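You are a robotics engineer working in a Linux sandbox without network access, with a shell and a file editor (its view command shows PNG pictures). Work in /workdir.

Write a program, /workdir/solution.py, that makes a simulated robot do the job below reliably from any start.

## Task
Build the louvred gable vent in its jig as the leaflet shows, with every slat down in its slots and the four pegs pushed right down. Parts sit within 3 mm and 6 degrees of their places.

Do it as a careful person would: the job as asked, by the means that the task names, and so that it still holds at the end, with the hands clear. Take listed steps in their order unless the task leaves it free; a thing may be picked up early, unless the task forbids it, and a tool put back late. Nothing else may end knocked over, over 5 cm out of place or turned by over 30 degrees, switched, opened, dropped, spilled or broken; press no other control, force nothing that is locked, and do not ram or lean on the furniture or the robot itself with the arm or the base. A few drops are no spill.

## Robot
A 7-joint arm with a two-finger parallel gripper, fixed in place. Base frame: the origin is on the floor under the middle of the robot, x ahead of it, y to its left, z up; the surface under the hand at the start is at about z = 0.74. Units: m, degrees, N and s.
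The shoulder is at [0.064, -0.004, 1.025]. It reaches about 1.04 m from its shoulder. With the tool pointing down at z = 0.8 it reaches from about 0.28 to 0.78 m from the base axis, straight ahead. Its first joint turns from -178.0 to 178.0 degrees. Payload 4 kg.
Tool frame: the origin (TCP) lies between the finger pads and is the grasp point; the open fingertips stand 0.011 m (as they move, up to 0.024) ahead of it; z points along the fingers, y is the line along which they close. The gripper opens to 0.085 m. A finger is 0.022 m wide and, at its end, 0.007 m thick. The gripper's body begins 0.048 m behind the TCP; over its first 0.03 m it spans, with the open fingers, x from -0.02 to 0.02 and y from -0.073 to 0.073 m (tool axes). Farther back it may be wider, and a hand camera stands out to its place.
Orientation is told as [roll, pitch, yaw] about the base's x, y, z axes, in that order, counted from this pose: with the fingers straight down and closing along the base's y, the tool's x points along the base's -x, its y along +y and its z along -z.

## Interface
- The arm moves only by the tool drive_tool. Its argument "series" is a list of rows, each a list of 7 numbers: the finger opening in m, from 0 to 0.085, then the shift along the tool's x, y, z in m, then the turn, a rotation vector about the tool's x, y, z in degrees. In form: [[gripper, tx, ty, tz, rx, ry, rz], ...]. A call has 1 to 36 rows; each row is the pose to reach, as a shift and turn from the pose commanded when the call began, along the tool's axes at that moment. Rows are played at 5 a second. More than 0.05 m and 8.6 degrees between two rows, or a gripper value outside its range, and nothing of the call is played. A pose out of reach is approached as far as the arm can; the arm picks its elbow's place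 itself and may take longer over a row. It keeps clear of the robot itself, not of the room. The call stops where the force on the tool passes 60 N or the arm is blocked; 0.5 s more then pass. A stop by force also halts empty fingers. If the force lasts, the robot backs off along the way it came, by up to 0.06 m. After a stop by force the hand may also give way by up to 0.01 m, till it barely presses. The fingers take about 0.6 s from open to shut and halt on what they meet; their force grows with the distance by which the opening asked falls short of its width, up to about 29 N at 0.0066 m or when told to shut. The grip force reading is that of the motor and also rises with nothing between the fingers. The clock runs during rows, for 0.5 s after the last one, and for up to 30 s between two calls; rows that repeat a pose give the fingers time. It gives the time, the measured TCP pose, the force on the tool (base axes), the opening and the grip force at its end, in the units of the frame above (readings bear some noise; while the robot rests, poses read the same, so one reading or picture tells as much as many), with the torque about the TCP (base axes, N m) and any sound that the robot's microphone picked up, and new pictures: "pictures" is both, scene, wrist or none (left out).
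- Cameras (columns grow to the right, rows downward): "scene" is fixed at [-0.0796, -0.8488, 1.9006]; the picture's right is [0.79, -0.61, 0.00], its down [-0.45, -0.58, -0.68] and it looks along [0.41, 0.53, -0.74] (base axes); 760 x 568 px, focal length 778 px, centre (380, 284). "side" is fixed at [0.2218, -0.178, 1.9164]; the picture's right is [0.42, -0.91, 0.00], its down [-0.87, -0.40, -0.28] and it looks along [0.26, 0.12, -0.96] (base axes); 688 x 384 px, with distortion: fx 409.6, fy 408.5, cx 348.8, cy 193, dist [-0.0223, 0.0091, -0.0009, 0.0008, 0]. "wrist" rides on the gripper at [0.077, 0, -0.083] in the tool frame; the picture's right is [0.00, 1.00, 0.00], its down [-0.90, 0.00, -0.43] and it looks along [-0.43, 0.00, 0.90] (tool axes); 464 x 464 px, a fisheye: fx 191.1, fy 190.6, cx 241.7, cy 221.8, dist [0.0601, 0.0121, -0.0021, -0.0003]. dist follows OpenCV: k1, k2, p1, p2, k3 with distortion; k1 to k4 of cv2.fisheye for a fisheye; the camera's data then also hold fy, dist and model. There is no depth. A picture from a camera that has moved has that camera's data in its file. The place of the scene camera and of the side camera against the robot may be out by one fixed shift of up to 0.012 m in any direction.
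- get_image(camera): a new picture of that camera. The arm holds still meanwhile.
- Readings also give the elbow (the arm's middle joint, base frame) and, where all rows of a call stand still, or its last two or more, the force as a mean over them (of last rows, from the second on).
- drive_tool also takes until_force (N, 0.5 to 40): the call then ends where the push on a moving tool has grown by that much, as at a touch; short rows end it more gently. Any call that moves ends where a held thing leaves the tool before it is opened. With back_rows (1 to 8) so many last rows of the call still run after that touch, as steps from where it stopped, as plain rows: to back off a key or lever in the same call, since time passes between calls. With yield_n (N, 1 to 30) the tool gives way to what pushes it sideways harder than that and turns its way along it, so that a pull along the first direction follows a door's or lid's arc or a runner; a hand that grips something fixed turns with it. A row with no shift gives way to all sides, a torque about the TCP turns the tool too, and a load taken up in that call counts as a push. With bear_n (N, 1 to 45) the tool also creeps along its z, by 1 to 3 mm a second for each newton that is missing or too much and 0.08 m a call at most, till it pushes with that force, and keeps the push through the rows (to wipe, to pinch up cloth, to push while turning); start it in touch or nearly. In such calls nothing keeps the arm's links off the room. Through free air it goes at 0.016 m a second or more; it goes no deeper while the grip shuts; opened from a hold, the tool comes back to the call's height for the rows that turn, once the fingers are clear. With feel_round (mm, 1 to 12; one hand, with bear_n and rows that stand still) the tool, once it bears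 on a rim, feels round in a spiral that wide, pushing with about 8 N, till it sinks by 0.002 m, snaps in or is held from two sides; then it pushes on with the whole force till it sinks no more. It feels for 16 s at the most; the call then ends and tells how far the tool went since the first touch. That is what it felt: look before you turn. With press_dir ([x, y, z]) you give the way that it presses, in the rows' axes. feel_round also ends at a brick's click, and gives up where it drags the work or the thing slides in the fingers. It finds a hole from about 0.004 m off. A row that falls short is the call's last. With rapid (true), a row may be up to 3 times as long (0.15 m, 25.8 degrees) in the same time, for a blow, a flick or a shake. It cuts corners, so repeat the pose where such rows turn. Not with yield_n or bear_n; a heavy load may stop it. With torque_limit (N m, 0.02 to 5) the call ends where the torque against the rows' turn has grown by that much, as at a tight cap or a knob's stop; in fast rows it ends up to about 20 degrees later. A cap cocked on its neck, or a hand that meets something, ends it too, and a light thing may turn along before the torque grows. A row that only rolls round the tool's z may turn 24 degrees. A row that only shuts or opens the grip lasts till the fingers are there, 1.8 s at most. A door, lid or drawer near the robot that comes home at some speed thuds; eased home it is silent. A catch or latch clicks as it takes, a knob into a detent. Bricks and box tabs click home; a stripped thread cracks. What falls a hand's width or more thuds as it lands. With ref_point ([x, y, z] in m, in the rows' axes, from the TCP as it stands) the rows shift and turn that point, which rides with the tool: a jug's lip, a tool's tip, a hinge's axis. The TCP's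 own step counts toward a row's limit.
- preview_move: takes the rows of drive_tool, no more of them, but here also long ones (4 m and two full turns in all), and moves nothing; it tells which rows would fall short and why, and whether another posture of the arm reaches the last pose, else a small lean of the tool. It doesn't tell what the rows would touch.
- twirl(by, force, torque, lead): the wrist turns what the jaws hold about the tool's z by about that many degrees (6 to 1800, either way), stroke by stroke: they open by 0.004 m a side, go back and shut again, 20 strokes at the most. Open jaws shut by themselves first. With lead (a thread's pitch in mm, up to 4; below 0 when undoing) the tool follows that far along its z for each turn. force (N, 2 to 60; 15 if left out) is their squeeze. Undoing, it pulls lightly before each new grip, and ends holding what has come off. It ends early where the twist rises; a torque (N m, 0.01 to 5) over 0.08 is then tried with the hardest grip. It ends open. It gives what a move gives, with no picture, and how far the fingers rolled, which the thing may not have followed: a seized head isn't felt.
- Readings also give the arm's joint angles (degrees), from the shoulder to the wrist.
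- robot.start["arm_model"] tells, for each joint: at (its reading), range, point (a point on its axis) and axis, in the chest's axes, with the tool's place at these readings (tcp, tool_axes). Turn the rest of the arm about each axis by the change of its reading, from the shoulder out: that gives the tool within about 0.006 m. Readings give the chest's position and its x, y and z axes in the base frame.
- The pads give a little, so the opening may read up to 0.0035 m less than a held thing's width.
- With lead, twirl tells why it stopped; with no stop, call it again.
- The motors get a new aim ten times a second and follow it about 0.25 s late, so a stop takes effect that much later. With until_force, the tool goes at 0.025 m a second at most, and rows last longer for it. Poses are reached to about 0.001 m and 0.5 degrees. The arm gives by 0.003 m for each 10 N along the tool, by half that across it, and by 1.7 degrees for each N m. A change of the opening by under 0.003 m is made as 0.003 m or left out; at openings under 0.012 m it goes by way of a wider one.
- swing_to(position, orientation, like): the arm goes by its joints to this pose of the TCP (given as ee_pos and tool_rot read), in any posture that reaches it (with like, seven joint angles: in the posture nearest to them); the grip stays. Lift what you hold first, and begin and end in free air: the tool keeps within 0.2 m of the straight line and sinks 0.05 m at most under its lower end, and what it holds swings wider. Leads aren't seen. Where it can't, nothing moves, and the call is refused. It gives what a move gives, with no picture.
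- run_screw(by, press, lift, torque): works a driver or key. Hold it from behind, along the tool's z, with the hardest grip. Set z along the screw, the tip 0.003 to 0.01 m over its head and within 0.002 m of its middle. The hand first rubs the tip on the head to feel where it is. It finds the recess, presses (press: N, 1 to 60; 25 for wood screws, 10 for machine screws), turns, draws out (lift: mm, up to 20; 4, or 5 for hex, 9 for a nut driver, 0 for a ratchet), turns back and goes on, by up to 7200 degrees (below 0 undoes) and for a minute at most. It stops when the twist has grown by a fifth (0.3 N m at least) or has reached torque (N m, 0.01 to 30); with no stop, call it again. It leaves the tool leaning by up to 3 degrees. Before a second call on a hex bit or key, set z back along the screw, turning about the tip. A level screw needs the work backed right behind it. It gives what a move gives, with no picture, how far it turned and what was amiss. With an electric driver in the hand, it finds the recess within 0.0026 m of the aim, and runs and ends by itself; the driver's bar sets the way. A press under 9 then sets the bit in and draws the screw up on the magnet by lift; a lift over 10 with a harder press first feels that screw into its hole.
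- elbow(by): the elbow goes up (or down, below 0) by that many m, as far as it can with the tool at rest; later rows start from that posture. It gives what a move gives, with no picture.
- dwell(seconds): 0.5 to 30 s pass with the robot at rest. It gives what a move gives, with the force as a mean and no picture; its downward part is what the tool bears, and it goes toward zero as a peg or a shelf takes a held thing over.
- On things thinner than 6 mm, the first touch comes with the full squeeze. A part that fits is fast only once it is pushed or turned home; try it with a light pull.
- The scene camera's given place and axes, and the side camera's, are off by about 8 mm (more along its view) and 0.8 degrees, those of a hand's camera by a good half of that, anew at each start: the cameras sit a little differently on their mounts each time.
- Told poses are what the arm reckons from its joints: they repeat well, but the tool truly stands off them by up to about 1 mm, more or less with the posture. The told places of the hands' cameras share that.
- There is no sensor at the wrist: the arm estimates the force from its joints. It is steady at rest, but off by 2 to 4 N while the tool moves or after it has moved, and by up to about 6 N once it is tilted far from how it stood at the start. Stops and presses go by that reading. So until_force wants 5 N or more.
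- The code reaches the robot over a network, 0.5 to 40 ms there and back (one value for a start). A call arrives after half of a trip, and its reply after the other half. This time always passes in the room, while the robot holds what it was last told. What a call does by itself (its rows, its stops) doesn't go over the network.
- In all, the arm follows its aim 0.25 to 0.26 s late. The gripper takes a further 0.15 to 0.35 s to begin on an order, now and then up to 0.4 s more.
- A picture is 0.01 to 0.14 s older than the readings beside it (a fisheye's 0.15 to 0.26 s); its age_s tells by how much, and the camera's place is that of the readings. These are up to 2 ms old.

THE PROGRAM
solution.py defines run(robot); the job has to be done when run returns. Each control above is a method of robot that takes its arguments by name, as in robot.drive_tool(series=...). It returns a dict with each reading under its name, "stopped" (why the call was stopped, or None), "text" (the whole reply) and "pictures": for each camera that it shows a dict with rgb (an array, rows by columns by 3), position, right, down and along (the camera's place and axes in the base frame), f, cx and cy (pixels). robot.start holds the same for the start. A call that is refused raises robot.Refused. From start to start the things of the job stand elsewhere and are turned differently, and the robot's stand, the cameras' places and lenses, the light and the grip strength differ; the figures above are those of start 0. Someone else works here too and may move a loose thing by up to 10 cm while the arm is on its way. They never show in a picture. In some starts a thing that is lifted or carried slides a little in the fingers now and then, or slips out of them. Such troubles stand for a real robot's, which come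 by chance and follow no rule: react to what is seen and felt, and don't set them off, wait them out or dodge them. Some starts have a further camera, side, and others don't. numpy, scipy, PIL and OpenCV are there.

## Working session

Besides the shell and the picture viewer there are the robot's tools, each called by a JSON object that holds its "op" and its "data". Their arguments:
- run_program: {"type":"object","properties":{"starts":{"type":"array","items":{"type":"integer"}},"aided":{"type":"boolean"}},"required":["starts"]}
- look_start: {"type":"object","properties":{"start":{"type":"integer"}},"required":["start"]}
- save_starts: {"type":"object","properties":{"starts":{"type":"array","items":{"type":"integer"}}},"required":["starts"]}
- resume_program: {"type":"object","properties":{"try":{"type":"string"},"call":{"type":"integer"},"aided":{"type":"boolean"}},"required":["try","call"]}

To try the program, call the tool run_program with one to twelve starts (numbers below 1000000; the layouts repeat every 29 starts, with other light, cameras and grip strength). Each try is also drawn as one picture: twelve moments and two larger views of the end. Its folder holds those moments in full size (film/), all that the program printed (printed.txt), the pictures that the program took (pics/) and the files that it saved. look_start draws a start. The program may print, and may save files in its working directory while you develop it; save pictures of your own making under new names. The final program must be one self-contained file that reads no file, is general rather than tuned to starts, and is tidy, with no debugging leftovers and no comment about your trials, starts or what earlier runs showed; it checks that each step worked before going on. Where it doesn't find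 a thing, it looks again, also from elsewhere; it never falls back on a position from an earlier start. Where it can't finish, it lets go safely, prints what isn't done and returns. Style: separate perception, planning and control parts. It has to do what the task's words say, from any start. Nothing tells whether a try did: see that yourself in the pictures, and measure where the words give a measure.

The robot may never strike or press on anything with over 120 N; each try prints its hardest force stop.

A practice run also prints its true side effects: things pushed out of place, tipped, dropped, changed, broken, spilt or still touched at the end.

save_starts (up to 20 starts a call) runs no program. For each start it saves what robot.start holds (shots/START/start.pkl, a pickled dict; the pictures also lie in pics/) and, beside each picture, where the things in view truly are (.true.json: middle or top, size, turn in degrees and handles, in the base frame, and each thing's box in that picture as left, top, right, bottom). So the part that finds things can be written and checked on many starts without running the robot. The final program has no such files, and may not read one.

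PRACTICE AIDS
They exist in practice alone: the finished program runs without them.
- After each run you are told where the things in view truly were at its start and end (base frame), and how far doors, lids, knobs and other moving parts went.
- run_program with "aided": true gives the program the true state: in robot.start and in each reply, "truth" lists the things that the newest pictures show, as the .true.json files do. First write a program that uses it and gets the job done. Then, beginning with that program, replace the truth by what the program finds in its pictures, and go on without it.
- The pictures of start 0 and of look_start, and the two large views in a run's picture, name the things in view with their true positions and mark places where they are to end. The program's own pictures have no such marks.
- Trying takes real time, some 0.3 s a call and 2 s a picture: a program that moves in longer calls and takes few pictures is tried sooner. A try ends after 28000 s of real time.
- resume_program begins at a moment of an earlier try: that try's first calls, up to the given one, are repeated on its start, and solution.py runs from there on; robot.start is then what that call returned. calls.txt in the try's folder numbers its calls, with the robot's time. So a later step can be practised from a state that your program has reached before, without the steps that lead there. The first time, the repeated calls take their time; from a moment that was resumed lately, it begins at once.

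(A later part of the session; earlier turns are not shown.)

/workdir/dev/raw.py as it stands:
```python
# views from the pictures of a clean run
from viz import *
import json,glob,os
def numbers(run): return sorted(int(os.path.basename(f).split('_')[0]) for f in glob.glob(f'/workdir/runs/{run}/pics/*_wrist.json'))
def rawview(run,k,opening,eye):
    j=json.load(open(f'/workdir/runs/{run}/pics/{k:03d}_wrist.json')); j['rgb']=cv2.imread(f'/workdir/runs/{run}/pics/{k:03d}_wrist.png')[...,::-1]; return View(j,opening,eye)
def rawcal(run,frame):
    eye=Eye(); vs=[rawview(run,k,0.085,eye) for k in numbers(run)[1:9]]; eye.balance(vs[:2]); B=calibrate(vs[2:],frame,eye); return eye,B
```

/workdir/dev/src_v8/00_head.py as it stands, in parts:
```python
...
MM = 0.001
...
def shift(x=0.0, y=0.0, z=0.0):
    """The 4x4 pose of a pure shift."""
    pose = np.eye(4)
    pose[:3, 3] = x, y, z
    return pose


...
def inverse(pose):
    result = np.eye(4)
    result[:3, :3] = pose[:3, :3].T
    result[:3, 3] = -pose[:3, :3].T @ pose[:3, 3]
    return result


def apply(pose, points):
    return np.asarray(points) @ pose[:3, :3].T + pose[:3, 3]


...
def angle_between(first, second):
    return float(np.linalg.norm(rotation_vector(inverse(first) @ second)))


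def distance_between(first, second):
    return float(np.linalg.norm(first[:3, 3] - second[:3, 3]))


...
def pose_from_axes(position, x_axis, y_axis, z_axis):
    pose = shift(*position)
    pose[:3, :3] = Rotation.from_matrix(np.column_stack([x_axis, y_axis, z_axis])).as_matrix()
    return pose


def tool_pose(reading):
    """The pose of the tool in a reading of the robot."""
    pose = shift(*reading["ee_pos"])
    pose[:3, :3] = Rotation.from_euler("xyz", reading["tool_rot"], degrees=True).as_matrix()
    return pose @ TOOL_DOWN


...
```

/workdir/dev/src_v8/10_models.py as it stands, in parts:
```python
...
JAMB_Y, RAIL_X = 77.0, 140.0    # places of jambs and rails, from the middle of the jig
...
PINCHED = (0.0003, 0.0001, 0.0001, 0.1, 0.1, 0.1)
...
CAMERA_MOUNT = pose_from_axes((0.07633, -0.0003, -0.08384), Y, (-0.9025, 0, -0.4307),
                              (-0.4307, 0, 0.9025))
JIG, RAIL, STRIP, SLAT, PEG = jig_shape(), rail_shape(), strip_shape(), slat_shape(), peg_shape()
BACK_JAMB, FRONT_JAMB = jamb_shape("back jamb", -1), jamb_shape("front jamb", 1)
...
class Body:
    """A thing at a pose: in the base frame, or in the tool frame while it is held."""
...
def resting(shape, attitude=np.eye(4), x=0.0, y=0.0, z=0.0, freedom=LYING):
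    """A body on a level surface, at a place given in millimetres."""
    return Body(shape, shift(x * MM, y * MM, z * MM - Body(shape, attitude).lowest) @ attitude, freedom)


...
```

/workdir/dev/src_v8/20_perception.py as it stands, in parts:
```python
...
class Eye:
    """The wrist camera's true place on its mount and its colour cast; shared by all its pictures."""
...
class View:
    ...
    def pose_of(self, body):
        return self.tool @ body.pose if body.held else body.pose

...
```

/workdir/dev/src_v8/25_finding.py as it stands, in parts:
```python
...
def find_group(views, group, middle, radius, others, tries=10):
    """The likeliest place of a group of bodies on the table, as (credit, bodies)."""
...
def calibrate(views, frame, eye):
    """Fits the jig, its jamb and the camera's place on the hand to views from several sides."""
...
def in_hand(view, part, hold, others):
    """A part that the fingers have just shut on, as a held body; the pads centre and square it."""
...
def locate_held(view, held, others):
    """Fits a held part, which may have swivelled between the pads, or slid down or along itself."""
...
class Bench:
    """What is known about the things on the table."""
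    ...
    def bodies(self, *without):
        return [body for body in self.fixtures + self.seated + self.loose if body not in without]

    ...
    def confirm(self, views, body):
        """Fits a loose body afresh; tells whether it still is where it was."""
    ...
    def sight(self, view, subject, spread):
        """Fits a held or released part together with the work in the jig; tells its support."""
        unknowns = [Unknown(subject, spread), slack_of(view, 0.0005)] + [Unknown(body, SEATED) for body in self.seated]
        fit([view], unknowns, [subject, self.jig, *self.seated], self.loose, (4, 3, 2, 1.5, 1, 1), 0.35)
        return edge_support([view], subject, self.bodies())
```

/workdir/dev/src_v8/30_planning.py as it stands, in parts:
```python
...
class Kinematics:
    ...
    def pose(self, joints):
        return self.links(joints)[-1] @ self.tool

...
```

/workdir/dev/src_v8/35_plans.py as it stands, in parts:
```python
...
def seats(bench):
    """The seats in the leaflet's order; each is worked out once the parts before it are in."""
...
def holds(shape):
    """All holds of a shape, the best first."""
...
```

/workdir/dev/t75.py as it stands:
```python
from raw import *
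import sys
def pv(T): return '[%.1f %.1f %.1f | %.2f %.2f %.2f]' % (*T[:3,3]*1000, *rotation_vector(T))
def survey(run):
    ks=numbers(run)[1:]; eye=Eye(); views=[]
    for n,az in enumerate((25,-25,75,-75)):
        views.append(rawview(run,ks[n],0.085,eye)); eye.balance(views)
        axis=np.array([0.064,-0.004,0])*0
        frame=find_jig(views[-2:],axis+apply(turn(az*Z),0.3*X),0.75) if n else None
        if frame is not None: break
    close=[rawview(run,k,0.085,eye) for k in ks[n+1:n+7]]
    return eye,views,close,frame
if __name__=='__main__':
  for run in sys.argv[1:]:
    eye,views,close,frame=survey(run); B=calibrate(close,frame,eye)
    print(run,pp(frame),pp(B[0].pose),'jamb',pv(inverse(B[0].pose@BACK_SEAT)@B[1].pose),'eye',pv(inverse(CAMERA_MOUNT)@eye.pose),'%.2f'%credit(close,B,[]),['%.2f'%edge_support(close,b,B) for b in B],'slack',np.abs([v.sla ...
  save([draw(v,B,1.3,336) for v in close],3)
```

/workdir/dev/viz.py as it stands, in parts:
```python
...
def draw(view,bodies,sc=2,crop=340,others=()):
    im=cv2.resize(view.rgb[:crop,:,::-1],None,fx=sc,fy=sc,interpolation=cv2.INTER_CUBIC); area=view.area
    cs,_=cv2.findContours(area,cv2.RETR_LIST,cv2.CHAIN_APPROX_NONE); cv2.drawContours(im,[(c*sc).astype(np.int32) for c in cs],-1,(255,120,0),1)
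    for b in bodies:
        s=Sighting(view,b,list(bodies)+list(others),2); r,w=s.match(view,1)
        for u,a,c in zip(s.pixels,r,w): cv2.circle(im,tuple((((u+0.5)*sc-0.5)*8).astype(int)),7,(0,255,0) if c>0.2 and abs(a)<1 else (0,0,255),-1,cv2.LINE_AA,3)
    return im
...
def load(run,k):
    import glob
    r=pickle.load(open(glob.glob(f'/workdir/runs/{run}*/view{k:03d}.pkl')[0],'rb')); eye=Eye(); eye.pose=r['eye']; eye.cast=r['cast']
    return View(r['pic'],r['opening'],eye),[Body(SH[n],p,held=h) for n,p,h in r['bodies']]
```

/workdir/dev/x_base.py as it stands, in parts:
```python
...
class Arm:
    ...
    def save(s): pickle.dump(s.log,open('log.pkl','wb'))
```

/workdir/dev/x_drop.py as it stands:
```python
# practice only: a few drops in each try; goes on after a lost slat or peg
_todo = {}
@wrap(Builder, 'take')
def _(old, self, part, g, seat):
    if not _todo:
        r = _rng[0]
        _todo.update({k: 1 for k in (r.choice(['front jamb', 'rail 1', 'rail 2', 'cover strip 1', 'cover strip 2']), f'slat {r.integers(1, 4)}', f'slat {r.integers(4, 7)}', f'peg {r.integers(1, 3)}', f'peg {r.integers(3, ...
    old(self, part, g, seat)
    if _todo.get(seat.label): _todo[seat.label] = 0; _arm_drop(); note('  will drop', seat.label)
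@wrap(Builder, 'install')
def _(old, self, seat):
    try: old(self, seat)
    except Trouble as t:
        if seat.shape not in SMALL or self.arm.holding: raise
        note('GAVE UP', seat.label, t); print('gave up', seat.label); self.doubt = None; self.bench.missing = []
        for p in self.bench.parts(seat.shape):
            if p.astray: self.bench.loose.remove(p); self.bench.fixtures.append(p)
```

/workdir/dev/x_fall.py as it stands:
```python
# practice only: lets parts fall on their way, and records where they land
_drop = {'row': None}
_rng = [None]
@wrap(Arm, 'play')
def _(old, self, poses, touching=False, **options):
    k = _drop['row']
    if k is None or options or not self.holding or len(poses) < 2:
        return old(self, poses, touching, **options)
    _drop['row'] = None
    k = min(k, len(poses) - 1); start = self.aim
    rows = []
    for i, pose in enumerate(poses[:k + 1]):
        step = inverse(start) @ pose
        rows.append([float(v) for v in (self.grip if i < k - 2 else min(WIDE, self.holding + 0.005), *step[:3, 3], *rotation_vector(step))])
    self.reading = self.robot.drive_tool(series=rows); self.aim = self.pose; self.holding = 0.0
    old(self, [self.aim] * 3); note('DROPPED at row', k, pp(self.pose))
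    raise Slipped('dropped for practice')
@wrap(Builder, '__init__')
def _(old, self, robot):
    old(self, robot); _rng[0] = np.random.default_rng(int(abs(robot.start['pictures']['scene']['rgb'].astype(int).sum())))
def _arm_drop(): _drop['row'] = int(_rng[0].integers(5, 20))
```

```bash
cd /workdir/dev; ls ../runs/025_start505; sed -n 40,80p ../runs/025_start505/calls.txt | cut -c1-200; cat ../runs/025_start505/pics/056_wrist.json
```

```text
calls.txt
film
film.png
pics
printed.txt
solution.py
40 116.1 s drive_tool
41 119.0 s drive_tool
42 119.8 s drive_tool
43 121.2 s drive_tool
44 122.0 s drive_tool
45 123.7 s drive_tool
46 131.0 s drive_tool
47 131.8 s drive_tool
48 133.8 s drive_tool
49 141.1 s drive_tool
50 142.3 s drive_tool
51 143.0 s drive_tool
52 144.9 s drive_tool
53 152.2 s drive_tool
54 153.0 s drive_tool
55 154.9 s drive_tool
56 162.3 s drive_tool
57 163.2 s drive_tool
58 164.0 s drive_tool
59 165.8 s drive_tool
60 173.1 s drive_tool
61 173.8 s drive_tool
62 176.0 s drive_tool
63 183.4 s drive_tool
64 184.5 s drive_tool
65 185.3 s drive_tool
66 187.2 s drive_tool
67 194.6 s drive_tool
68 195.3 s drive_tool
69 197.4 s drive_tool
70 204.7 s drive_tool
71 206.1 s drive_tool
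72 209.0 s drive_tool
73 209.8 s drive_tool
74 211.2 s drive_tool
75 212.0 s drive_tool
76 214.0 s drive_tool
77 215.5 s drive_tool
78 217.3 s drive_tool
79 222.1 s drive_tool
80 224.0 s drive_tool
{"position": [0.476, 0.2429, 0.9299], "right": [-0.7076, -0.7066, -0.0054], "down": [-0.7037, 0.7042, 0.0946], "along": [-0.0631, 0.0708, -0.9955], "f": 191.1, "cx": 241.7, "cy": 221.8, "fy": 190.6, "dist": [0.0601, 0.0121, -0.0021, -0.0003], "model": "fisheye", "age_s": 0.245}
```

```bash
cd /workdir/dev; cat > t76.py <<'E'
from t75 import *
import pickle
run='025_start505'
eye,views,close,frame=survey(run); B=calibrate(close,frame,eye)
pickle.dump((eye.pose,eye.cast,[b.pose for b in B],frame),open('cal505.pkl','wb'))
seat=B[0].pose@shift(0,-JAMB_Y*MM,37*MM)
for k in numbers(run):
    if 30<=k<=200:
        v=rawview(run,k,0.024,eye); L=inverse(seat)@v.told_tool
        print(k,pp(v.told_tool),'seat frame',L[:3,3]*1000)
E
OMP_NUM_THREADS=1 python3 t76.py
```

```text
31 [735.1 133.4 938.4 h11.03 t170.02] seat frame [295.24 104.9  161.46]
34 [297.1 137.7 950.7 h30.78 t179.91] seat frame [ -17.97 -201.36  173.8 ]
36 [185.2 373.8 951.9 h71.91 t179.67] seat frame [-263.93 -113.17  174.99]
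39 [316.9 519.1 949.6 h63.82 t179.79] seat frame [-273.24   82.75  172.68]
42 [161.4 618.0 951.0 h80.82 t179.75] seat frame [-453.18   42.91  174.07]
45 [315.0 215.7 868.6 h-36.01 t179.59] seat frame [ -60.3  -133.44   91.69]
48 [374.8 175.9 834.0 h-35.13 t159.91] seat frame [  10.14 -119.38   57.11]
52 [374.2 175.3 779.7 h-35.66 t159.90] seat frame [  10.14 -120.24    2.8 ]
56 [445.9 273.4 824.9 h-45.16 t159.92] seat frame [-8.45 -0.15 48.  ]
58 [445.6 274.0 807.7 h-45.07 t159.56] seat frame [-9.05  0.01 30.74]
62 [445.2 274.2 794.7 h-44.70 t160.13] seat frame [-9.48 -0.07 17.77]
67 [444.9 273.9 806.8 h-44.67 t159.69] seat frame [-9.44 -0.48 29.84]
71 [445.1 274.1 793.5 h-44.76 t159.63] seat frame [-9.48 -0.24 16.59]
76 [446.1 273.9 806.1 h-44.69 t159.65] seat frame [-8.58  0.32 29.2 ]
80 [445.4 274.0 793.5 h-44.53 t159.21] seat frame [-9.19 -0.07 16.58]
85 [445.6 274.2 806.7 h-44.67 t159.25] seat frame [-9.19  0.17 29.71]
89 [445.3 274.2 793.5 h-44.67 t159.16] seat frame [-9.38 -0.05 16.55]
95 [374.3 175.4 797.4 h-35.63 t158.94] seat frame [  10.08 -120.12   20.5 ]
97 [373.1 176.3 781.4 h-35.44 t158.94] seat frame [   8.67 -120.34    4.49]
104 [389.2 139.7 890.8 h23.05 t179.71] seat frame [  45.81 -134.88  113.91]
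106 [318.6 201.5 890.3 h38.03 t179.66] seat frame [ -47.74 -140.93  113.33]
109 [237.1 125.2 890.6 h35.09 t179.92] seat frame [ -51.57 -252.57  113.69]
111 [305.3 68.9 891.1 h15.97 t179.69] seat frame [  36.4  -244.28  114.19]
113 [444.3 126.1 871.0 h144.55 t179.69] seat frame [  94.47 -105.58   94.09]
117 [387.1 166.2 833.7 h144.19 t160.17] seat frame [  25.64 -117.55   56.8 ]
120 [386.9 165.7 780.2 h144.22 t160.12] seat frame [  25.86 -118.08    3.26]
123 [458.4 261.3 824.7 h135.20 t160.11] seat frame [ 9.05  0.1  47.75]
126 [458.0 260.2 808.5 h134.83 t160.38] seat frame [ 9.47 -0.97 31.55]
129 [458.3 260.8 795.6 h135.44 t159.89] seat frame [ 9.28 -0.32 18.68]
134 [458.3 260.3 808.5 h135.47 t159.84] seat frame [ 9.68 -0.71 31.54]
138 [459.2 260.1 808.3 h135.17 t159.86] seat frame [10.43 -0.21 31.36]
143 [459.6 260.3 807.4 h135.16 t157.46] seat frame [10.52  0.23 30.46]
147 [458.9 260.5 794.0 h135.34 t154.94] seat frame [ 9.9  -0.17 17.08]
152 [388.3 165.0 798.7 h144.50 t154.43] seat frame [  27.35 -117.62   21.79]
155 [388.0 164.6 781.6 h144.49 t154.41] seat frame [  27.46 -118.06    4.68]
161 [387.6 139.6 890.4 h23.19 t179.64] seat frame [  44.82 -136.03  113.42]
163 [318.5 202.2 890.9 h38.28 t179.92] seat frame [ -48.33 -140.56  113.93]
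166 [236.6 125.4 891.7 h35.29 t179.87] seat frame [ -52.1  -252.76  114.76]
168 [304.2 68.5 890.9 h15.97 t179.48] seat frame [  35.95 -245.27  114.01]
170 [315.9 216.6 870.2 h-35.51 t179.85] seat frame [ -60.31 -132.21   93.24]
173 [357.5 187.7 834.1 h-35.49 t159.65] seat frame [ -10.44 -123.27   57.21]
177 [356.6 187.1 779.9 h-35.59 t160.01] seat frame [ -10.7  -124.31    2.98]
180 [431.4 287.6 824.2 h-44.57 t159.99] seat frame [-28.73  -0.37  47.26]
182 [431.5 287.9 806.3 h-44.91 t159.66] seat frame [-28.78  -0.09  29.32]
185 [431.1 288.2 794.5 h-44.69 t160.01] seat frame [-29.33  -0.15  17.57]
190 [430.8 289.1 807.4 h-44.58 t159.66] seat frame [-30.17   0.29  30.41]
193 [431.2 288.1 793.8 h-44.31 t159.53] seat frame [-29.15  -0.12  16.82]
198 [431.4 287.7 806.9 h-44.44 t159.50] seat frame [-28.74  -0.33  29.99]
```

```bash
cd /workdir/dev; cat > t77.py <<'E'
from t75 import *
import pickle
run='025_start505'
ep,cast,poses,frame=pickle.load(open('cal505.pkl','rb'))
eye=Eye(); eye.pose=ep; eye.cast=cast
bench=Bench(); jig=Body(JIG,poses[0]); back=Body(BACK_JAMB,poses[1]); bench.jig=jig; bench.fixtures=[jig]; bench.seated=[back]
v45,v48,v52=rawview(run,45,0.085,eye),rawview(run,48,0.044,eye),rawview(run,52,0.0235,eye)
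best=[]
for fl in (0,180):
    best.append(find_group([v45,rawview(run,34,0.085,eye)],[resting(FRONT_JAMB)],np.array([0.36,0.18,0.74]),0.3,[jig,back]))
score,(part,)=best[0]; print(score,pp(part.pose))
bench.loose=[part]; print(bench.confirm([v45,v48],part),pp(part.pose)); bench.loose=[]
hold=min(holds(FRONT_JAMB),key=lambda h:distance_between(part.pose@h.pose,v52.tool)+angle_between(part.pose@h.pose,v52.tool)*MM)
held=in_hand(v52,part,hold.pose,bench.bodies())
seat=next(seats(bench)); ims=[]
for k in (56,58,62,67,71,89):
    v=rawview(run,k,0.0235,eye)
    locate_held(v,held,bench.bodies()); s=bench.sight(v,held,PINCHED)
    goal=seat.pose@inverse(held.pose)@inverse(v.slack)
    pts=apply(held.pose,FRONT_JAMB.corners)
    h=(apply(v.told_tool,pts)-apply(goal,pts))[:,2]
    print(k,'%.2f'%s,'held vs nominal',pv(hold.pose@held.pose),'slack',pv(v.slack),'in seat',pv(inverse(seat.pose)@v.pose_of(held)),'h %.1f %.1f'%(h.min()*1000,h.max()*1000))
    if k in (58,62,71,89): ims.append(draw(v,[held,jig,back],2,336))
save(ims,2)
E
OMP_NUM_THREADS=1 python3 t77.py
```

```text
0.8573350987953382 [381.2 170.1 765.0 h-35.78 t0.00]
True [380.9 170.3 764.9 h-35.77 t0.00]
56 0.89 held vs nominal [0.2 -0.1 6.4 | 0.10 0.23 -0.06] slack [0.3 0.2 0.1 | -0.04 0.06 0.04] in seat [0.1 -0.4 33.6 | 0.39 0.09 -0.23] h 33.3 33.9
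58 0.90 held vs nominal [0.2 -0.1 6.0 | 0.09 -0.03 -0.08] slack [0.7 0.2 -0.0 | -0.06 0.10 0.04] in seat [-0.0 -0.3 16.2 | 0.06 -0.57 -0.29] h 14.6 17.9
62 0.90 held vs nominal [0.2 -0.1 6.5 | 0.17 0.24 -0.05] slack [0.6 -0.0 0.2 | -0.05 0.07 0.02] in seat [-0.7 -0.2 3.5 | -0.25 0.29 -0.01] h 2.6 4.4
67 0.91 held vs nominal [0.2 -0.1 6.4 | 0.17 0.48 -0.07] slack [0.4 -0.1 -0.2 | -0.02 0.08 0.05] in seat [-0.9 -0.5 15.9 | -0.23 0.09 -0.02] h 15.5 16.2
71 0.92 held vs nominal [0.1 -0.0 6.7 | 0.19 0.53 -0.07] slack [0.5 -0.0 -0.2 | -0.04 0.07 0.01] in seat [-0.9 -0.3 2.8 | -0.03 0.09 -0.01] h 2.6 3.1
89 0.94 held vs nominal [-0.0 -0.0 7.0 | 0.22 1.12 -0.05] slack [0.4 0.1 -0.2 | -0.05 0.06 0.03] in seat [-0.9 -0.3 3.2 | -0.24 0.22 -0.01] h 2.6 3.9
```

View /workdir/v/a.png

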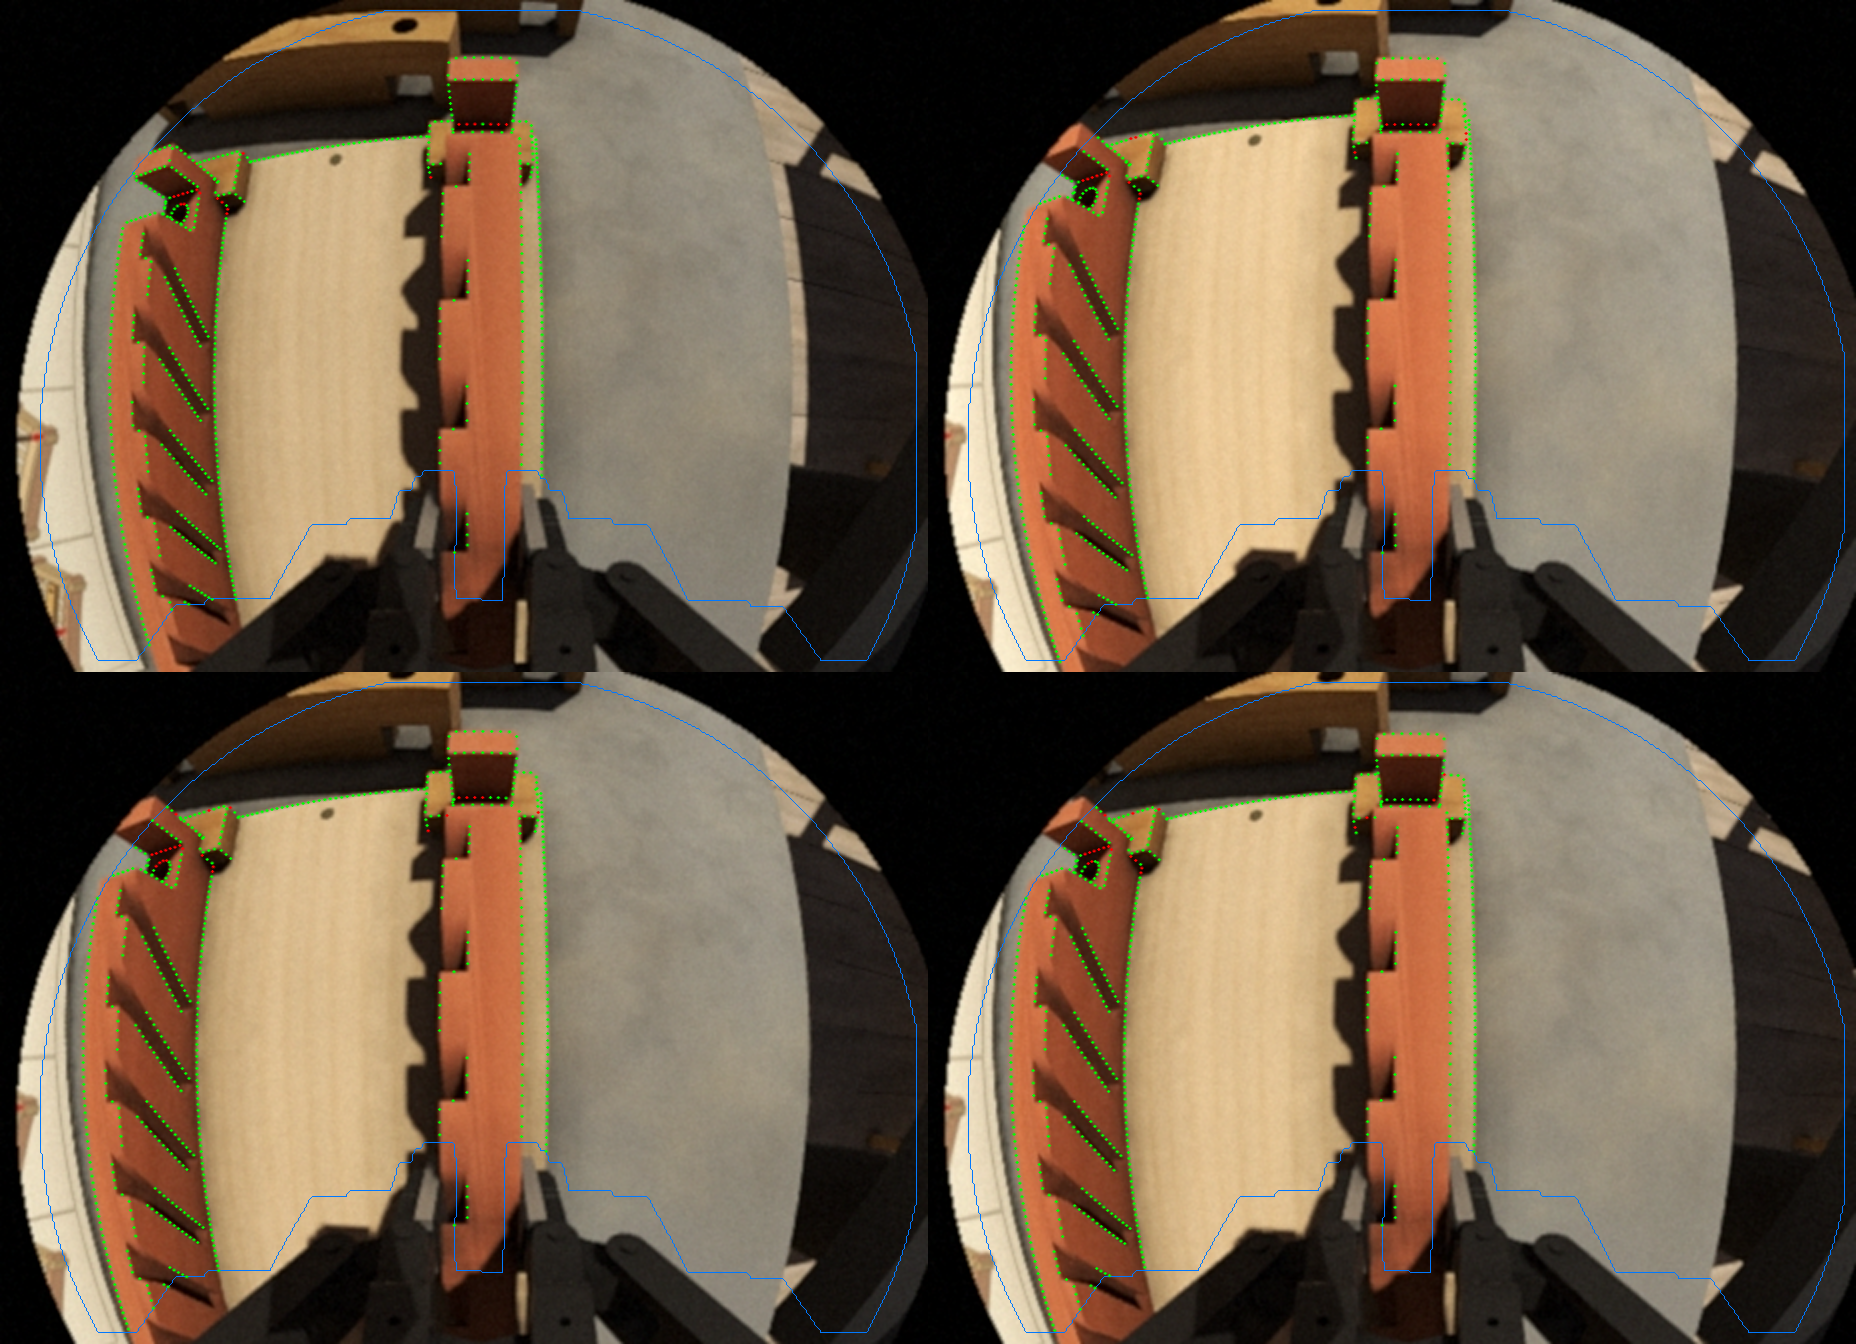

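{"op": "save_starts", "data": {"starts": [505,501,511]}}

```text
shots/505: start.pkl, pics/000_scene.true.json, pics/000_wrist.true.json, pics/000_side.true.json
shots/501: start.pkl, pics/000_scene.true.json, pics/000_wrist.true.json, pics/000_side.true.json
shots/511: start.pkl, pics/000_scene.true.json, pics/000_wrist.true.json, pics/000_side.true.json
```

```bash
cd /workdir/dev; cat > t78.py <<'E'
from t75 import *
import pickle
for f in sorted(glob.glob('/workdir/shots/*/start.pkl'),key=lambda f:int(f.split('/')[-2])):
    s=pickle.load(open(f,'rb')); p=s['pictures']['wrist']
    told=pose_from_axes(*(p[key] for key in ("position","right","down","along")))
    M=inverse(tool_pose(s))@told
    print(f.split('/')[-2],pv(inverse(CAMERA_MOUNT)@M),M[:3,3]*1000,p['f'],p['cx'],s['chest position'])
E
OMP_NUM_THREADS=1 python3 t78.py
```

```text
0 [0.2 0.0 -0.1 | 0.09 -0.06 0.01] [ 76.35  -0.08 -83.93] 191.1 241.7 [-0.0, -0.0001, 1.0248]
1 [-0.3 -0.0 0.1 | -0.04 -0.07 0.03] [ 76.3   -0.57 -83.7 ] 191.1 241.7 [0.0002, 0.0001, 1.0248]
2 [-0.1 -0.1 0.1 | 0.09 -0.03 -0.07] [ 76.4   -0.35 -83.7 ] 191.1 241.7 [0.0, 0.0002, 1.0247]
3 [-0.1 -0.0 -0.3 | -0.09 -0.06 -0.03] [ 76.45  -0.43 -84.07] 191.1 241.7 [-0.0001, 0.0001, 1.0248]
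4 [0.0 0.1 -0.2 | 0.03 0.01 -0.06] [ 76.3  -0.3 -84.1] 191.1 241.7 [-0.0, -0.0001, 1.0248]
5 [0.2 0.1 0.2 | -0.03 0.03 0.02] [ 76.2  -0.1 -83.7] 191.1 241.7 [0.0, 0.0001, 1.0249]
6 [0.1 0.0 -0.2 | 0.04 0.07 -0.05] [ 76.4   -0.23 -84.  ] 191.1 241.7 [0.0, -0.0001, 1.025]
7 [-0.0 0.1 0.3 | 0.05 -0.03 -0.04] [ 76.1  -0.3 -83.6] 191.1 241.7 [-0.0, 0.0, 1.0248]
8 [0.4 0.1 -0.1 | 0.01 0.01 -0.04] [ 76.3    0.07 -84.  ] 191.1 241.7 [0.0, 0.0002, 1.0247]
9 [0.2 0.2 0.3 | 0.09 -0.03 0.03] [ 76.   -0.1 -83.7] 191.1 241.7 [0.0001, 0.0002, 1.0249]
10 [-0.1 -0.3 0.1 | -0.03 0.05 -0.03] [ 76.5  -0.4 -83.6] 191.1 241.7 [0.0, 0.0001, 1.0248]
11 [-0.1 -0.3 0.0 | 0.04 0.01 0.00] [ 76.6  -0.4 -83.7] 191.1 241.7 [0.0001, -0.0001, 1.0249]
12 [0.0 -0.2 -0.0 | -0.01 -0.07 -0.02] [ 76.5   -0.25 -83.8 ] 191.1 241.7 [-0.0, -0.0001, 1.025]
13 [0.2 0.1 -0.2 | 0.15 -0.05 0.06] [ 76.3   -0.15 -84.1 ] 191.1 241.7 [-0.0, -0.0001, 1.0248]
14 [-0.0 0.1 -0.1 | -0.08 0.06 0.03] [ 76.25  -0.3  -83.97] 191.1 241.7 [-0.0, 0.0, 1.0248]
15 [-0.3 0.2 0.1 | 0.17 0.06 -0.00] [ 76.15  -0.58 -83.87] 191.1 241.7 [-0.0002, 0.0, 1.0247]
16 [0.2 0.0 0.9 | 0.10 -0.06 -0.11] [ 75.9   -0.13 -83.  ] 191.1 241.7 [0.0002, -0.0002, 1.0247]
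17 [0.2 -0.1 0.1 | 0.03 -0.01 0.05] [ 76.4   -0.07 -83.7 ] 191.1 241.7 [0.0, -0.0, 1.0247]
18 [0.1 -0.0 -0.1 | 0.04 -0.09 -0.11] [ 76.4   -0.23 -83.9 ] 191.1 241.7 [-0.0001, 0.0001, 1.0249]
19 [0.1 -0.1 0.1 | 0.04 0.03 0.03] [ 76.35  -0.2  -83.73] 191.1 241.7 [-0.0001, -0.0, 1.0247]
20 [0.1 -0.4 -0.0 | 0.08 -0.01 0.03] [ 76.7  -0.2 -83.7] 191.1 241.7 [-0.0002, 0.0001, 1.0248]
21 [0.1 -0.2 -0.0 | 0.05 -0.04 -0.07] [ 76.5   -0.15 -83.8 ] 191.1 241.7 [-0.0001, 0.0001, 1.0248]
22 [0.0 0.0 0.0 | 0.08 0.01 0.07] [ 76.3  -0.3 -83.8] 191.1 241.7 [0.0001, 0.0, 1.0248]
23 [0.1 0.0 -0.1 | -0.04 0.03 0.18] [ 76.35  -0.22 -83.97] 191.1 241.7 [-0.0001, -0.0001, 1.0248]
24 [0.3 -0.2 -0.2 | -0.04 0.03 0.03] [ 76.6   0.  -83.9] 191.1 241.7 [-0.0, -0.0, 1.0245]
25 [-0.4 0.1 -0.0 | 0.01 -0.06 0.06] [ 76.3  -0.7 -83.9] 191.1 241.7 [-0.0001, 0.0, 1.0248]
26 [-0.3 0.0 -0.2 | 0.11 -0.01 0.07] [ 76.4   -0.65 -84.  ] 191.1 241.7 [0.0, -0.0001, 1.0249]
27 [-0.2 0.2 -0.2 | 0.11 0.02 -0.01] [ 76.25  -0.48 -84.13] 191.1 241.7 [0.0001, 0.0, 1.0249]
28 [-0.1 -0.1 0.0 | -0.04 0.03 0.10] [ 76.4  -0.4 -83.8] 191.1 241.7 [-0.0, 0.0001, 1.0248]
501 [-0.4 0.3 0.1 | 0.06 0.08 0.11] [ 76.    -0.65 -83.9 ] 191.1 241.7 [0.0, 0.0001, 1.0249]
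505 [-0.0 0.1 5.6 | 0.01 -0.02 -0.10] [ 73.86  -0.33 -78.83] 191.1 241.7 [-0.0, -0.0001, 1.0248]
511 [-0.2 0.1 -0.0 | -0.05 0.07 -0.03] [ 76.3  -0.5 -83.9] 191.1 241.7 [-0.0002, 0.0, 1.0247]
```

```bash
cd /workdir/dev; cp -r ../src src_v9; grep -n "CAMERA_MOUNT\|told_tool\|Eye()" ../src/*.py x_dev.py x_res.py x_fall.py x_drop.py viz.py raw.py plan.py; cat ed.py; cat x_dev.py
```

```text
../src/10_models.py:241:CAMERA_MOUNT = pose_from_axes((0.07633, -0.0003, -0.08384), Y, (-0.9025, 0, -0.4307),
../src/20_perception.py:25:        self.pose, self.cast = CAMERA_MOUNT.copy(), np.zeros(3)
../src/20_perception.py:45:        self.told_tool = told @ inverse(CAMERA_MOUNT)
../src/20_perception.py:53:        return self.told_tool @ self.slack
../src/20_perception.py:227:                    movers.append((view, view.told_tool, -1))
../src/25_finding.py:209:            eye.pose = shift(*step[3:]) @ CAMERA_MOUNT
../src/25_finding.py:233:    unknowns = [Unknown(body, LYING) for body in bodies] + [Unknown(eye, MOUNTED, expected=CAMERA_MOUNT)]
../src/30_planning.py:125:    return shift(*position) @ attitude @ shift(*-CAMERA_MOUNT[:3, 3])
../src/40_control.py:21:        self.robot, self.kinematics, self.eye = robot, Kinematics(robot.start), Eye()
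x_dev.py:39:    r = old(self, views, close, frame, eye); note('jig', r, r and pp(self.jig.pose), r and credit(close, [self.jig, self.seated[0]], []), (eye.pose - CAMERA_MOUNT)[:3, 3] / MM); return r
viz.py:17:    r=pickle.load(open(glob.glob(f'/workdir/runs/{run}*/view{k:03d}.pkl')[0],'rb')); eye=Eye(); eye.pose=r['eye']; eye.cast=r['cast']
raw.py:8:    eye=Eye(); vs=[rawview(run,k,0.085,eye) for k in numbers(run)[1:9]]; eye.balance(vs[:2]); B=calibrate(vs[2:],frame,eye); return eye,B
def sub(f,a,b):
    f='/workdir/src/'+f; s=open(f).read(); assert s.count(a)==1,(f,a,s.count(a)); open(f,'w').write(s.replace(a,b))
import pickle, traceback, time
np.set_printoptions(suppress=True, precision=2, linewidth=200)
_log = open('notes.txt', 'w'); _calls = [0]; _views = []; _last = {}
def pp(T): return f'[{T[0,3]*1000:.1f} {T[1,3]*1000:.1f} {T[2,3]*1000:.1f} h{heading(T[:3,0]):.2f} t{np.degrees(np.arccos(np.clip(T[2,2],-1,1))):.2f}]'
def pv(T): return '[%.1f %.1f %.1f | %.2f %.2f %.2f]' % (*T[:3,3]*1000, *rotation_vector(T))
def note(*a):
    print(f'c{_calls[0]} v{len(_views)-1}', *[('%.3g' % x if isinstance(x, (float, np.floating)) else x) for x in a], file=_log, flush=True)
class Spy:
    def __init__(self, robot): self.robot, self.start, self.Refused, self.f = robot, robot.start, robot.Refused, open('trace.txt', 'w')
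    def __getattr__(self, name):
        def call(**k):
            r = getattr(self.robot, name)(**k); _calls[0] += 1
            print(_calls[0], name, {a: (np.round(b[-1], 4).tolist(), len(b)) if a == 'series' else b for a, b in k.items()}, '->', r['text'].replace('\n', '; ')[:900], file=self.f, flush=True)
            return r
        return call
def wrap(owner, name):
    def deco(f):
        old = globals()[name] if owner is None else getattr(owner, name)
        new = lambda *a, **k: f(old, *a, **k)
        if owner is None: globals()[name] = new
        else: setattr(owner, name, new)
    return deco
_builder = []
@wrap(Arm, 'look')
def _(old, self):
    v = old(self); b = _builder[0]
    rec = dict(pic=self.reading['pictures']['wrist'], opening=self.opening, eye=self.eye.pose, cast=self.eye.cast, call=_calls[0], truth=self.reading.get('truth'),
               bodies=[(x.shape.name, x.pose, x.held) for x in b.bench.bodies() + ([b.held] if b.held else [])])
    pickle.dump(rec, open(f'view{len(_views):03d}.pkl', 'wb')); _views.append(0)
    return v
@wrap(Builder, '__init__')
def _(old, self, robot): old(self, Spy(robot)); _builder.append(self)
@wrap(None, 'edge_support')
def _(old, *a, **k): _last['s'] = old(*a, **k); return _last['s']
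@wrap(Trouble, '__init__')
def _(old, self, *a): old(self, *a); note('TROUBLE', *a, '|', _builder[0].arm.reading.get('stopped'))
@wrap(Bench, 'find_jig')
def _(old, self, views, close, frame, eye):
    r = old(self, views, close, frame, eye); note('jig', r, r and pp(self.jig.pose), r and credit(close, [self.jig, self.seated[0]], []), (eye.pose - CAMERA_MOUNT)[:3, 3] / MM); return r
@wrap(Bench, 'confirm')
def _(old, self, views, body):
    p = body.pose; r = old(self, views, body); note('  confirm', body.shape.name, len(views), _last['s'], pv(inverse(p) @ body.pose) if r else 'NO'); return r
@wrap(None, 'find_group')
def _(old, views, group, *a):
    r = old(views, group, *a); note('  find_group', group[0].shape.name, len(group), r[0], r[1] and pp(r[1][0].pose)); return r
@wrap(None, 'find_part')
def _(old, views, part, *a):
    r = old(views, part, *a)
    if part.pose[0, 3]: note('  find_part', part.shape.name, r[0], r[1] and pp(r[1][0].pose), 'last', pp(part.pose))
    return r
@wrap(Builder, 'take')
def _(old, self, part, g, seat):
    note(seat.label, part.shape.name, pp(part.pose), 'cost', g.cost, 'hold', pv(g.hold.pose), g.opening, g.short); old(self, part, g, seat)
    note('  held', self.arm.opening, pv(g.hold.pose @ self.held.pose))
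@wrap(Builder, 'push')
def _(old, self, part, w, o, a, d): note('PUSH', 'drag' if d else '', part.shape.name, pp(part.pose), o, pp(a), w / MM); old(self, part, w, o, a, d); note('  pushed', pp(part.pose))
@wrap(Builder, 'park')
def _(old, self, parking, *a): note('PARK', pp(parking.pose), pv(parking.pose)); old(self, parking, *a)
@wrap(Builder, 'work_towards')
def _(old, self, seat):
    t = time.process_time(); r = old(self, seat)
    if not r: note('  interim move', time.process_time() - t)
    return r
@wrap(Builder, 'aim')
def _(old, self, seat, spin):
    p = self.held.pose; r = old(self, seat, spin); note('  aim', _last['s'], pv(inverse(p) @ self.held.pose), 'bite', self.grasp.hold.bite(self.held) / MM); return r
@wrap(Builder, 'enter')
def _(old, self, seat, spin, *a):
    r = old(self, seat, spin, *a)
    if not r or seat.shape not in SMALL and len(seat.lips): note('  entered' if r else '  CAUGHT', self.height(seat) / MM, self.height(seat, apply(self.held.pose, seat.shape.corners)) / MM, self.arm.reading['force'])
    return r
@wrap(Builder, 'lower')
def _(old, self, seat, *a): r = old(self, seat, *a); note('  down' if r else '  STUCK down', self.height(seat) / MM, self.arm.reading['force']); return r
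@wrap(Builder, 'press')
def _(old, self, *a): r = old(self, *a); note('  pressed', r / MM); return r
@wrap(Bench, 'sight')
def _(old, self, view, part, spread):
    p = part.pose; r = old(self, view, part, spread)
    if not part.held: note('  seated', r, pv(inverse(p) @ part.pose))
    return r
@wrap(None, 'run')
def _(old, robot):
    try: old(robot)
    except Exception: note(traceback.format_exc()); print(traceback.format_exc().splitlines()[-1])
    import resource; note('end', _builder[0].arm.reading['clock'], time.process_time(), 'MB', resource.getrusage(resource.RUSAGE_SELF).ru_maxrss // 1024)
```

{"op": "save_starts", "data": {"starts": [7001,7002,7003,7004,7005,7006,7007,7008,7009,7010,90011,90012,90013,90014,90015,812346,812347,812348,812349,812350]}}

```text
shots/7001: start.pkl, pics/000_scene.true.json, pics/000_wrist.true.json, pics/000_side.true.json
shots/7002: start.pkl, pics/000_scene.true.json, pics/000_wrist.true.json, pics/000_side.true.json
shots/7003: start.pkl, pics/000_scene.true.json, pics/000_wrist.true.json, pics/000_side.true.json
shots/7004: start.pkl, pics/000_scene.true.json, pics/000_wrist.true.json, pics/000_side.true.json
shots/7005: start.pkl, pics/000_scene.true.json, pics/000_wrist.true.json, pics/000_side.true.json
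shots/7006: start.pkl, pics/000_scene.true.json, pics/000_wrist.true.json, pics/000_side.true.json
shots/7007: start.pkl, pics/000_scene.true.json, pics/000_wrist.true.json, pics/000_side.true.json
shots/7008: start.pkl, pics/000_scene.true.json, pics/000_wrist.true.json, pics/000_side.true.json
shots/7009: start.pkl, pics/000_scene.true.json, pics/000_wrist.true.json, pics/000_side.true.json
shots/7010: start.pkl, pics/000_scene.true.json, pics/000_wrist.true.json, pics/000_side.true.json
shots/90011: start.pkl, pics/000_scene.true.json, pics/000_wrist.true.json, pics/000_side.true.json
shots/90012: start.pkl, pics/000_scene.true.json, pics/000_wrist.true.json, pics/000_side.true.json
shots/90013: start.pkl, pics/000_scene.true.json, pics/000_wrist.true.json, pics/000_side.true.json
shots/90014: start.pkl, pics/000_scene.true.json, pics/000_wrist.true.json, pics/000_side.true.json
shots/90015: start.pkl, pics/000_scene.true.json, pics/000_wrist.true.json, pics/000_side.true.json
shots/812346: start.pkl, pics/000_scene.true.json, pics/000_wrist.true.json, pics/000_side.true.json
shots/812347: start.pkl, pics/000_scene.true.json, pics/000_wrist.true.json, pics/000_side.true.json
shots/812348: start.pkl, pics/000_scene.true.json, pics/000_wrist.true.json, pics/000_side.true.json
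shots/812349: start.pkl, pics/000_scene.true.json, pics/000_wrist.true.json, pics/000_side.true.json
shots/812350: start.pkl, pics/000_scene.true.json, pics/000_wrist.true.json, pics/000_side.true.json
```

{"op": "save_starts", "data": {"starts": [7011,7012,7013,7014,7015,7016,7017,7018,7019,7020,7021,7022,7023,7024,7025,7026,7027,7028,7029,7030]}}

```text
shots/7011: start.pkl, pics/000_scene.true.json, pics/000_wrist.true.json, pics/000_side.true.json
shots/7012: start.pkl, pics/000_scene.true.json, pics/000_wrist.true.json, pics/000_side.true.json
shots/7013: start.pkl, pics/000_scene.true.json, pics/000_wrist.true.json, pics/000_side.true.json
shots/7014: start.pkl, pics/000_scene.true.json, pics/000_wrist.true.json, pics/000_side.true.json
shots/7015: start.pkl, pics/000_scene.true.json, pics/000_wrist.true.json, pics/000_side.true.json
shots/7016: start.pkl, pics/000_scene.true.json, pics/000_wrist.true.json, pics/000_side.true.json
shots/7017: start.pkl, pics/000_scene.true.json, pics/000_wrist.true.json, pics/000_side.true.json
shots/7018: start.pkl, pics/000_scene.true.json, pics/000_wrist.true.json, pics/000_side.true.json
shots/7019: start.pkl, pics/000_scene.true.json, pics/000_wrist.true.json, pics/000_side.true.json
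shots/7020: start.pkl, pics/000_scene.true.json, pics/000_wrist.true.json, pics/000_side.true.json
shots/7021: start.pkl, pics/000_scene.true.json, pics/000_wrist.true.json, pics/000_side.true.json
shots/7022: start.pkl, pics/000_scene.true.json, pics/000_wrist.true.json, pics/000_side.true.json
shots/7023: start.pkl, pics/000_scene.true.json, pics/000_wrist.true.json, pics/000_side.true.json
shots/7024: start.pkl, pics/000_scene.true.json, pics/000_wrist.true.json, pics/000_side.true.json
shots/7025: start.pkl, pics/000_scene.true.json, pics/000_wrist.true.json, pics/000_side.true.json
shots/7026: start.pkl, pics/000_scene.true.json, pics/000_wrist.true.json, pics/000_side.true.json
shots/7027: start.pkl, pics/000_scene.true.json, pics/000_wrist.true.json, pics/000_side.true.json
shots/7028: start.pkl, pics/000_scene.true.json, pics/000_wrist.true.json, pics/000_side.true.json
shots/7029: start.pkl, pics/000_scene.true.json, pics/000_wrist.true.json, pics/000_side.true.json
shots/7030: start.pkl, pics/000_scene.true.json, pics/000_wrist.true.json, pics/000_side.true.json
```

```bash
cd /workdir/dev; OMP_NUM_THREADS=1 python3 t78.py | tail -40 | cut -c1-95
```

```text
7001 [0.0 -0.1 0.0 | 0.05 0.01 -0.08] [ 76.4  -0.3 -83.8] 191.1 241.7 [-0.0, 0.0001, 1.025]
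7002 [-0.2 -0.1 0.2 | 0.04 -0.07 -0.10] [ 76.3   -0.47 -83.6 ] 191.1 241.7 [-0.0001, -0.0, 1.02
7003 [0.2 0.3 -0.1 | -0.02 0.08 0.08] [ 76.15  -0.12 -84.07] 191.1 241.7 [0.0, 0.0, 1.0248]
7004 [0.0 -0.1 0.1 | 0.08 -0.12 -0.01] [ 76.35  -0.29 -83.73] 191.1 241.7 [-0.0, 0.0001, 1.0249
7005 [-0.0 -0.2 0.2 | -0.05 0.05 -0.06] [ 76.4   -0.32 -83.6 ] 191.1 241.7 [-0.0, -0.0001, 1.02
7006 [0.1 -0.1 0.1 | -0.02 0.00 -0.07] [ 76.35  -0.23 -83.73] 191.1 241.7 [-0.0001, 0.0001, 1.0
7007 [-0.0 -0.1 0.0 | 0.07 -0.01 -0.00] [ 76.4   -0.32 -83.8 ] 191.1 241.7 [-0.0, 0.0001, 1.024
7008 [0.1 -0.0 -0.1 | 0.01 0.01 -0.01] [ 76.41  -0.17 -83.97] 191.1 241.7 [0.0, -0.0001, 1.0249
7009 [-0.2 -0.2 0.3 | 0.01 -0.01 -0.01] [ 76.36  -0.52 -83.53] 191.1 241.7 [-0.0, -0.0002, 1.02
7010 [-0.1 -0.1 0.2 | 0.05 -0.01 0.02] [ 76.35  -0.45 -83.63] 191.1 241.7 [0.0, -0.0001, 1.0247
7011 [-0.0 -0.1 0.0 | 0.01 -0.05 -0.03] [ 76.4   -0.33 -83.8 ] 191.1 241.7 [0.0001, 0.0, 1.0247
7012 [-0.8 -0.1 0.1 | 0.06 -0.07 -0.07] [ 76.36  -1.07 -83.73] 191.1 241.7 [-0.0, -0.0, 1.0248]
7013 [0.1 -0.0 0.1 | 0.01 -0.06 -0.08] [ 76.3  -0.2 -83.7] 191.1 241.7 [0.0001, 0.0, 1.0246]
7014 [-0.1 -0.0 -0.1 | -0.04 -0.03 0.01] [ 76.4   -0.43 -83.9 ] 191.1 241.7 [0.0001, -0.0002, 1
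7015 [0.2 -0.2 0.3 | 0.02 0.00 -0.06] [ 76.35  -0.05 -83.53] 191.1 241.7 [0.0, 0.0, 1.0248]
7016 [-0.1 0.3 0.1 | -0.04 0.03 -0.14] [ 76.   -0.4 -83.9] 191.1 241.7 [0.0, 0.0, 1.0248]
7017 [0.1 -0.1 0.0 | 0.01 -0.00 -0.11] [ 76.45  -0.22 -83.77] 191.1 241.7 [-0.0001, -0.0, 1.024
7018 [-0.1 -0.2 0.4 | -0.03 0.04 0.01] [ 76.35  -0.38 -83.33] 191.1 241.7 [0.0, -0.0, 1.0247]
7019 [0.0 0.0 -0.1 | -0.04 -0.07 0.02] [ 76.35  -0.3  -83.97] 191.1 241.7 [0.0001, 0.0, 1.0249]
7020 [-0.3 -0.1 1.3 | -0.03 -0.01 -0.04] [ 75.84  -0.6  -82.67] 191.1 241.7 [-0.0, -0.0001, 1.0
7021 [0.1 0.1 -0.2 | 0.07 -0.03 -0.04] [ 76.3  -0.2 -84.1] 191.1 241.7 [-0.0, 0.0001, 1.0247]
7022 [-0.2 -0.4 -0.1 | 0.00 0.04 0.01] [ 76.7  -0.5 -83.8] 191.1 241.7 [-0.0001, 0.0002, 1.0247
7023 [0.2 -0.1 -0.1 | 0.06 0.03 -0.01] [ 76.5  -0.1 -83.9] 191.1 241.7 [0.0001, 0.0, 1.0251]
7024 [0.1 -0.1 0.1 | 0.06 0.05 -0.01] [ 76.4   -0.23 -83.7 ] 191.1 241.7 [-0.0002, -0.0, 1.0249
7025 [0.0 0.0 -0.3 | 0.08 0.04 -0.01] [ 76.4  -0.3 -84.1] 191.1 241.7 [0.0, 0.0003, 1.0248]
7026 [-0.1 -0.0 -0.1 | -0.04 0.08 0.00] [ 76.4   -0.43 -83.9 ] 191.1 241.7 [-0.0001, 0.0001, 1.
7027 [0.0 -0.3 0.1 | -0.02 -0.10 -0.05] [ 76.6  -0.3 -83.6] 191.1 241.7 [0.0001, -0.0001, 1.024
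7028 [-0.1 -0.1 -0.0 | 0.08 -0.09 -0.09] [ 76.45  -0.43 -83.83] 191.1 241.7 [0.0001, 0.0, 1.024
7029 [0.0 -0.2 0.2 | 0.07 -0.06 -0.06] [ 76.45  -0.28 -83.53] 191.1 241.7 [0.0001, 0.0, 1.0249]
7030 [-0.1 -0.2 -0.2 | 0.02 0.04 0.05] [ 76.6  -0.4 -83.9] 191.1 241.7 [-0.0001, 0.0001, 1.025]
90011 [-0.1 0.0 -0.2 | 0.09 -0.05 -0.07] [ 76.4  -0.4 -84. ] 191.1 241.7 [0.0, -0.0, 1.0248]
90012 [-0.1 0.1 0.2 | 0.04 0.04 -0.08] [ 76.2   -0.43 -83.7 ] 191.1 241.7 [-0.0001, 0.0001, 1.0
90013 [0.0 0.0 -0.1 | 0.11 0.13 0.03] [ 76.35  -0.25 -83.93] 191.1 241.7 [0.0002, -0.0001, 1.02
90014 [-0.1 0.1 0.1 | 0.06 -0.03 -0.05] [ 76.2   -0.43 -83.8 ] 191.1 241.7 [0.0002, 0.0, 1.025]
90015 [0.0 0.2 -0.1 | -0.03 0.06 -0.05] [ 76.2  -0.3 -84. ] 191.1 241.7 [-0.0, -0.0, 1.0248]
812346 [-0.0 0.0 0.0 | 0.03 0.04 0.02] [ 76.3   -0.33 -83.8 ] 191.1 241.7 [-0.0001, 0.0001, 1.0
812347 [0.0 0.1 0.1 | -0.06 0.06 -0.04] [ 76.2  -0.3 -83.8] 191.1 241.7 [0.0001, 0.0, 1.0246]
812348 [-0.0 0.2 -0.2 | 0.02 0.07 -0.10] [ 76.2   -0.33 -84.1 ] 191.1 241.7 [0.0, 0.0001, 1.024
812349 [-0.2 0.1 0.2 | 0.00 -0.04 -0.06] [ 76.2  -0.5 -83.7] 191.1 241.7 [-0.0, -0.0, 1.0247]
812350 [0.2 0.2 0.0 | 0.06 -0.05 0.03] [ 76.1  -0.1 -83.9] 191.1 241.7 [0.0, -0.0002, 1.0247]
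```

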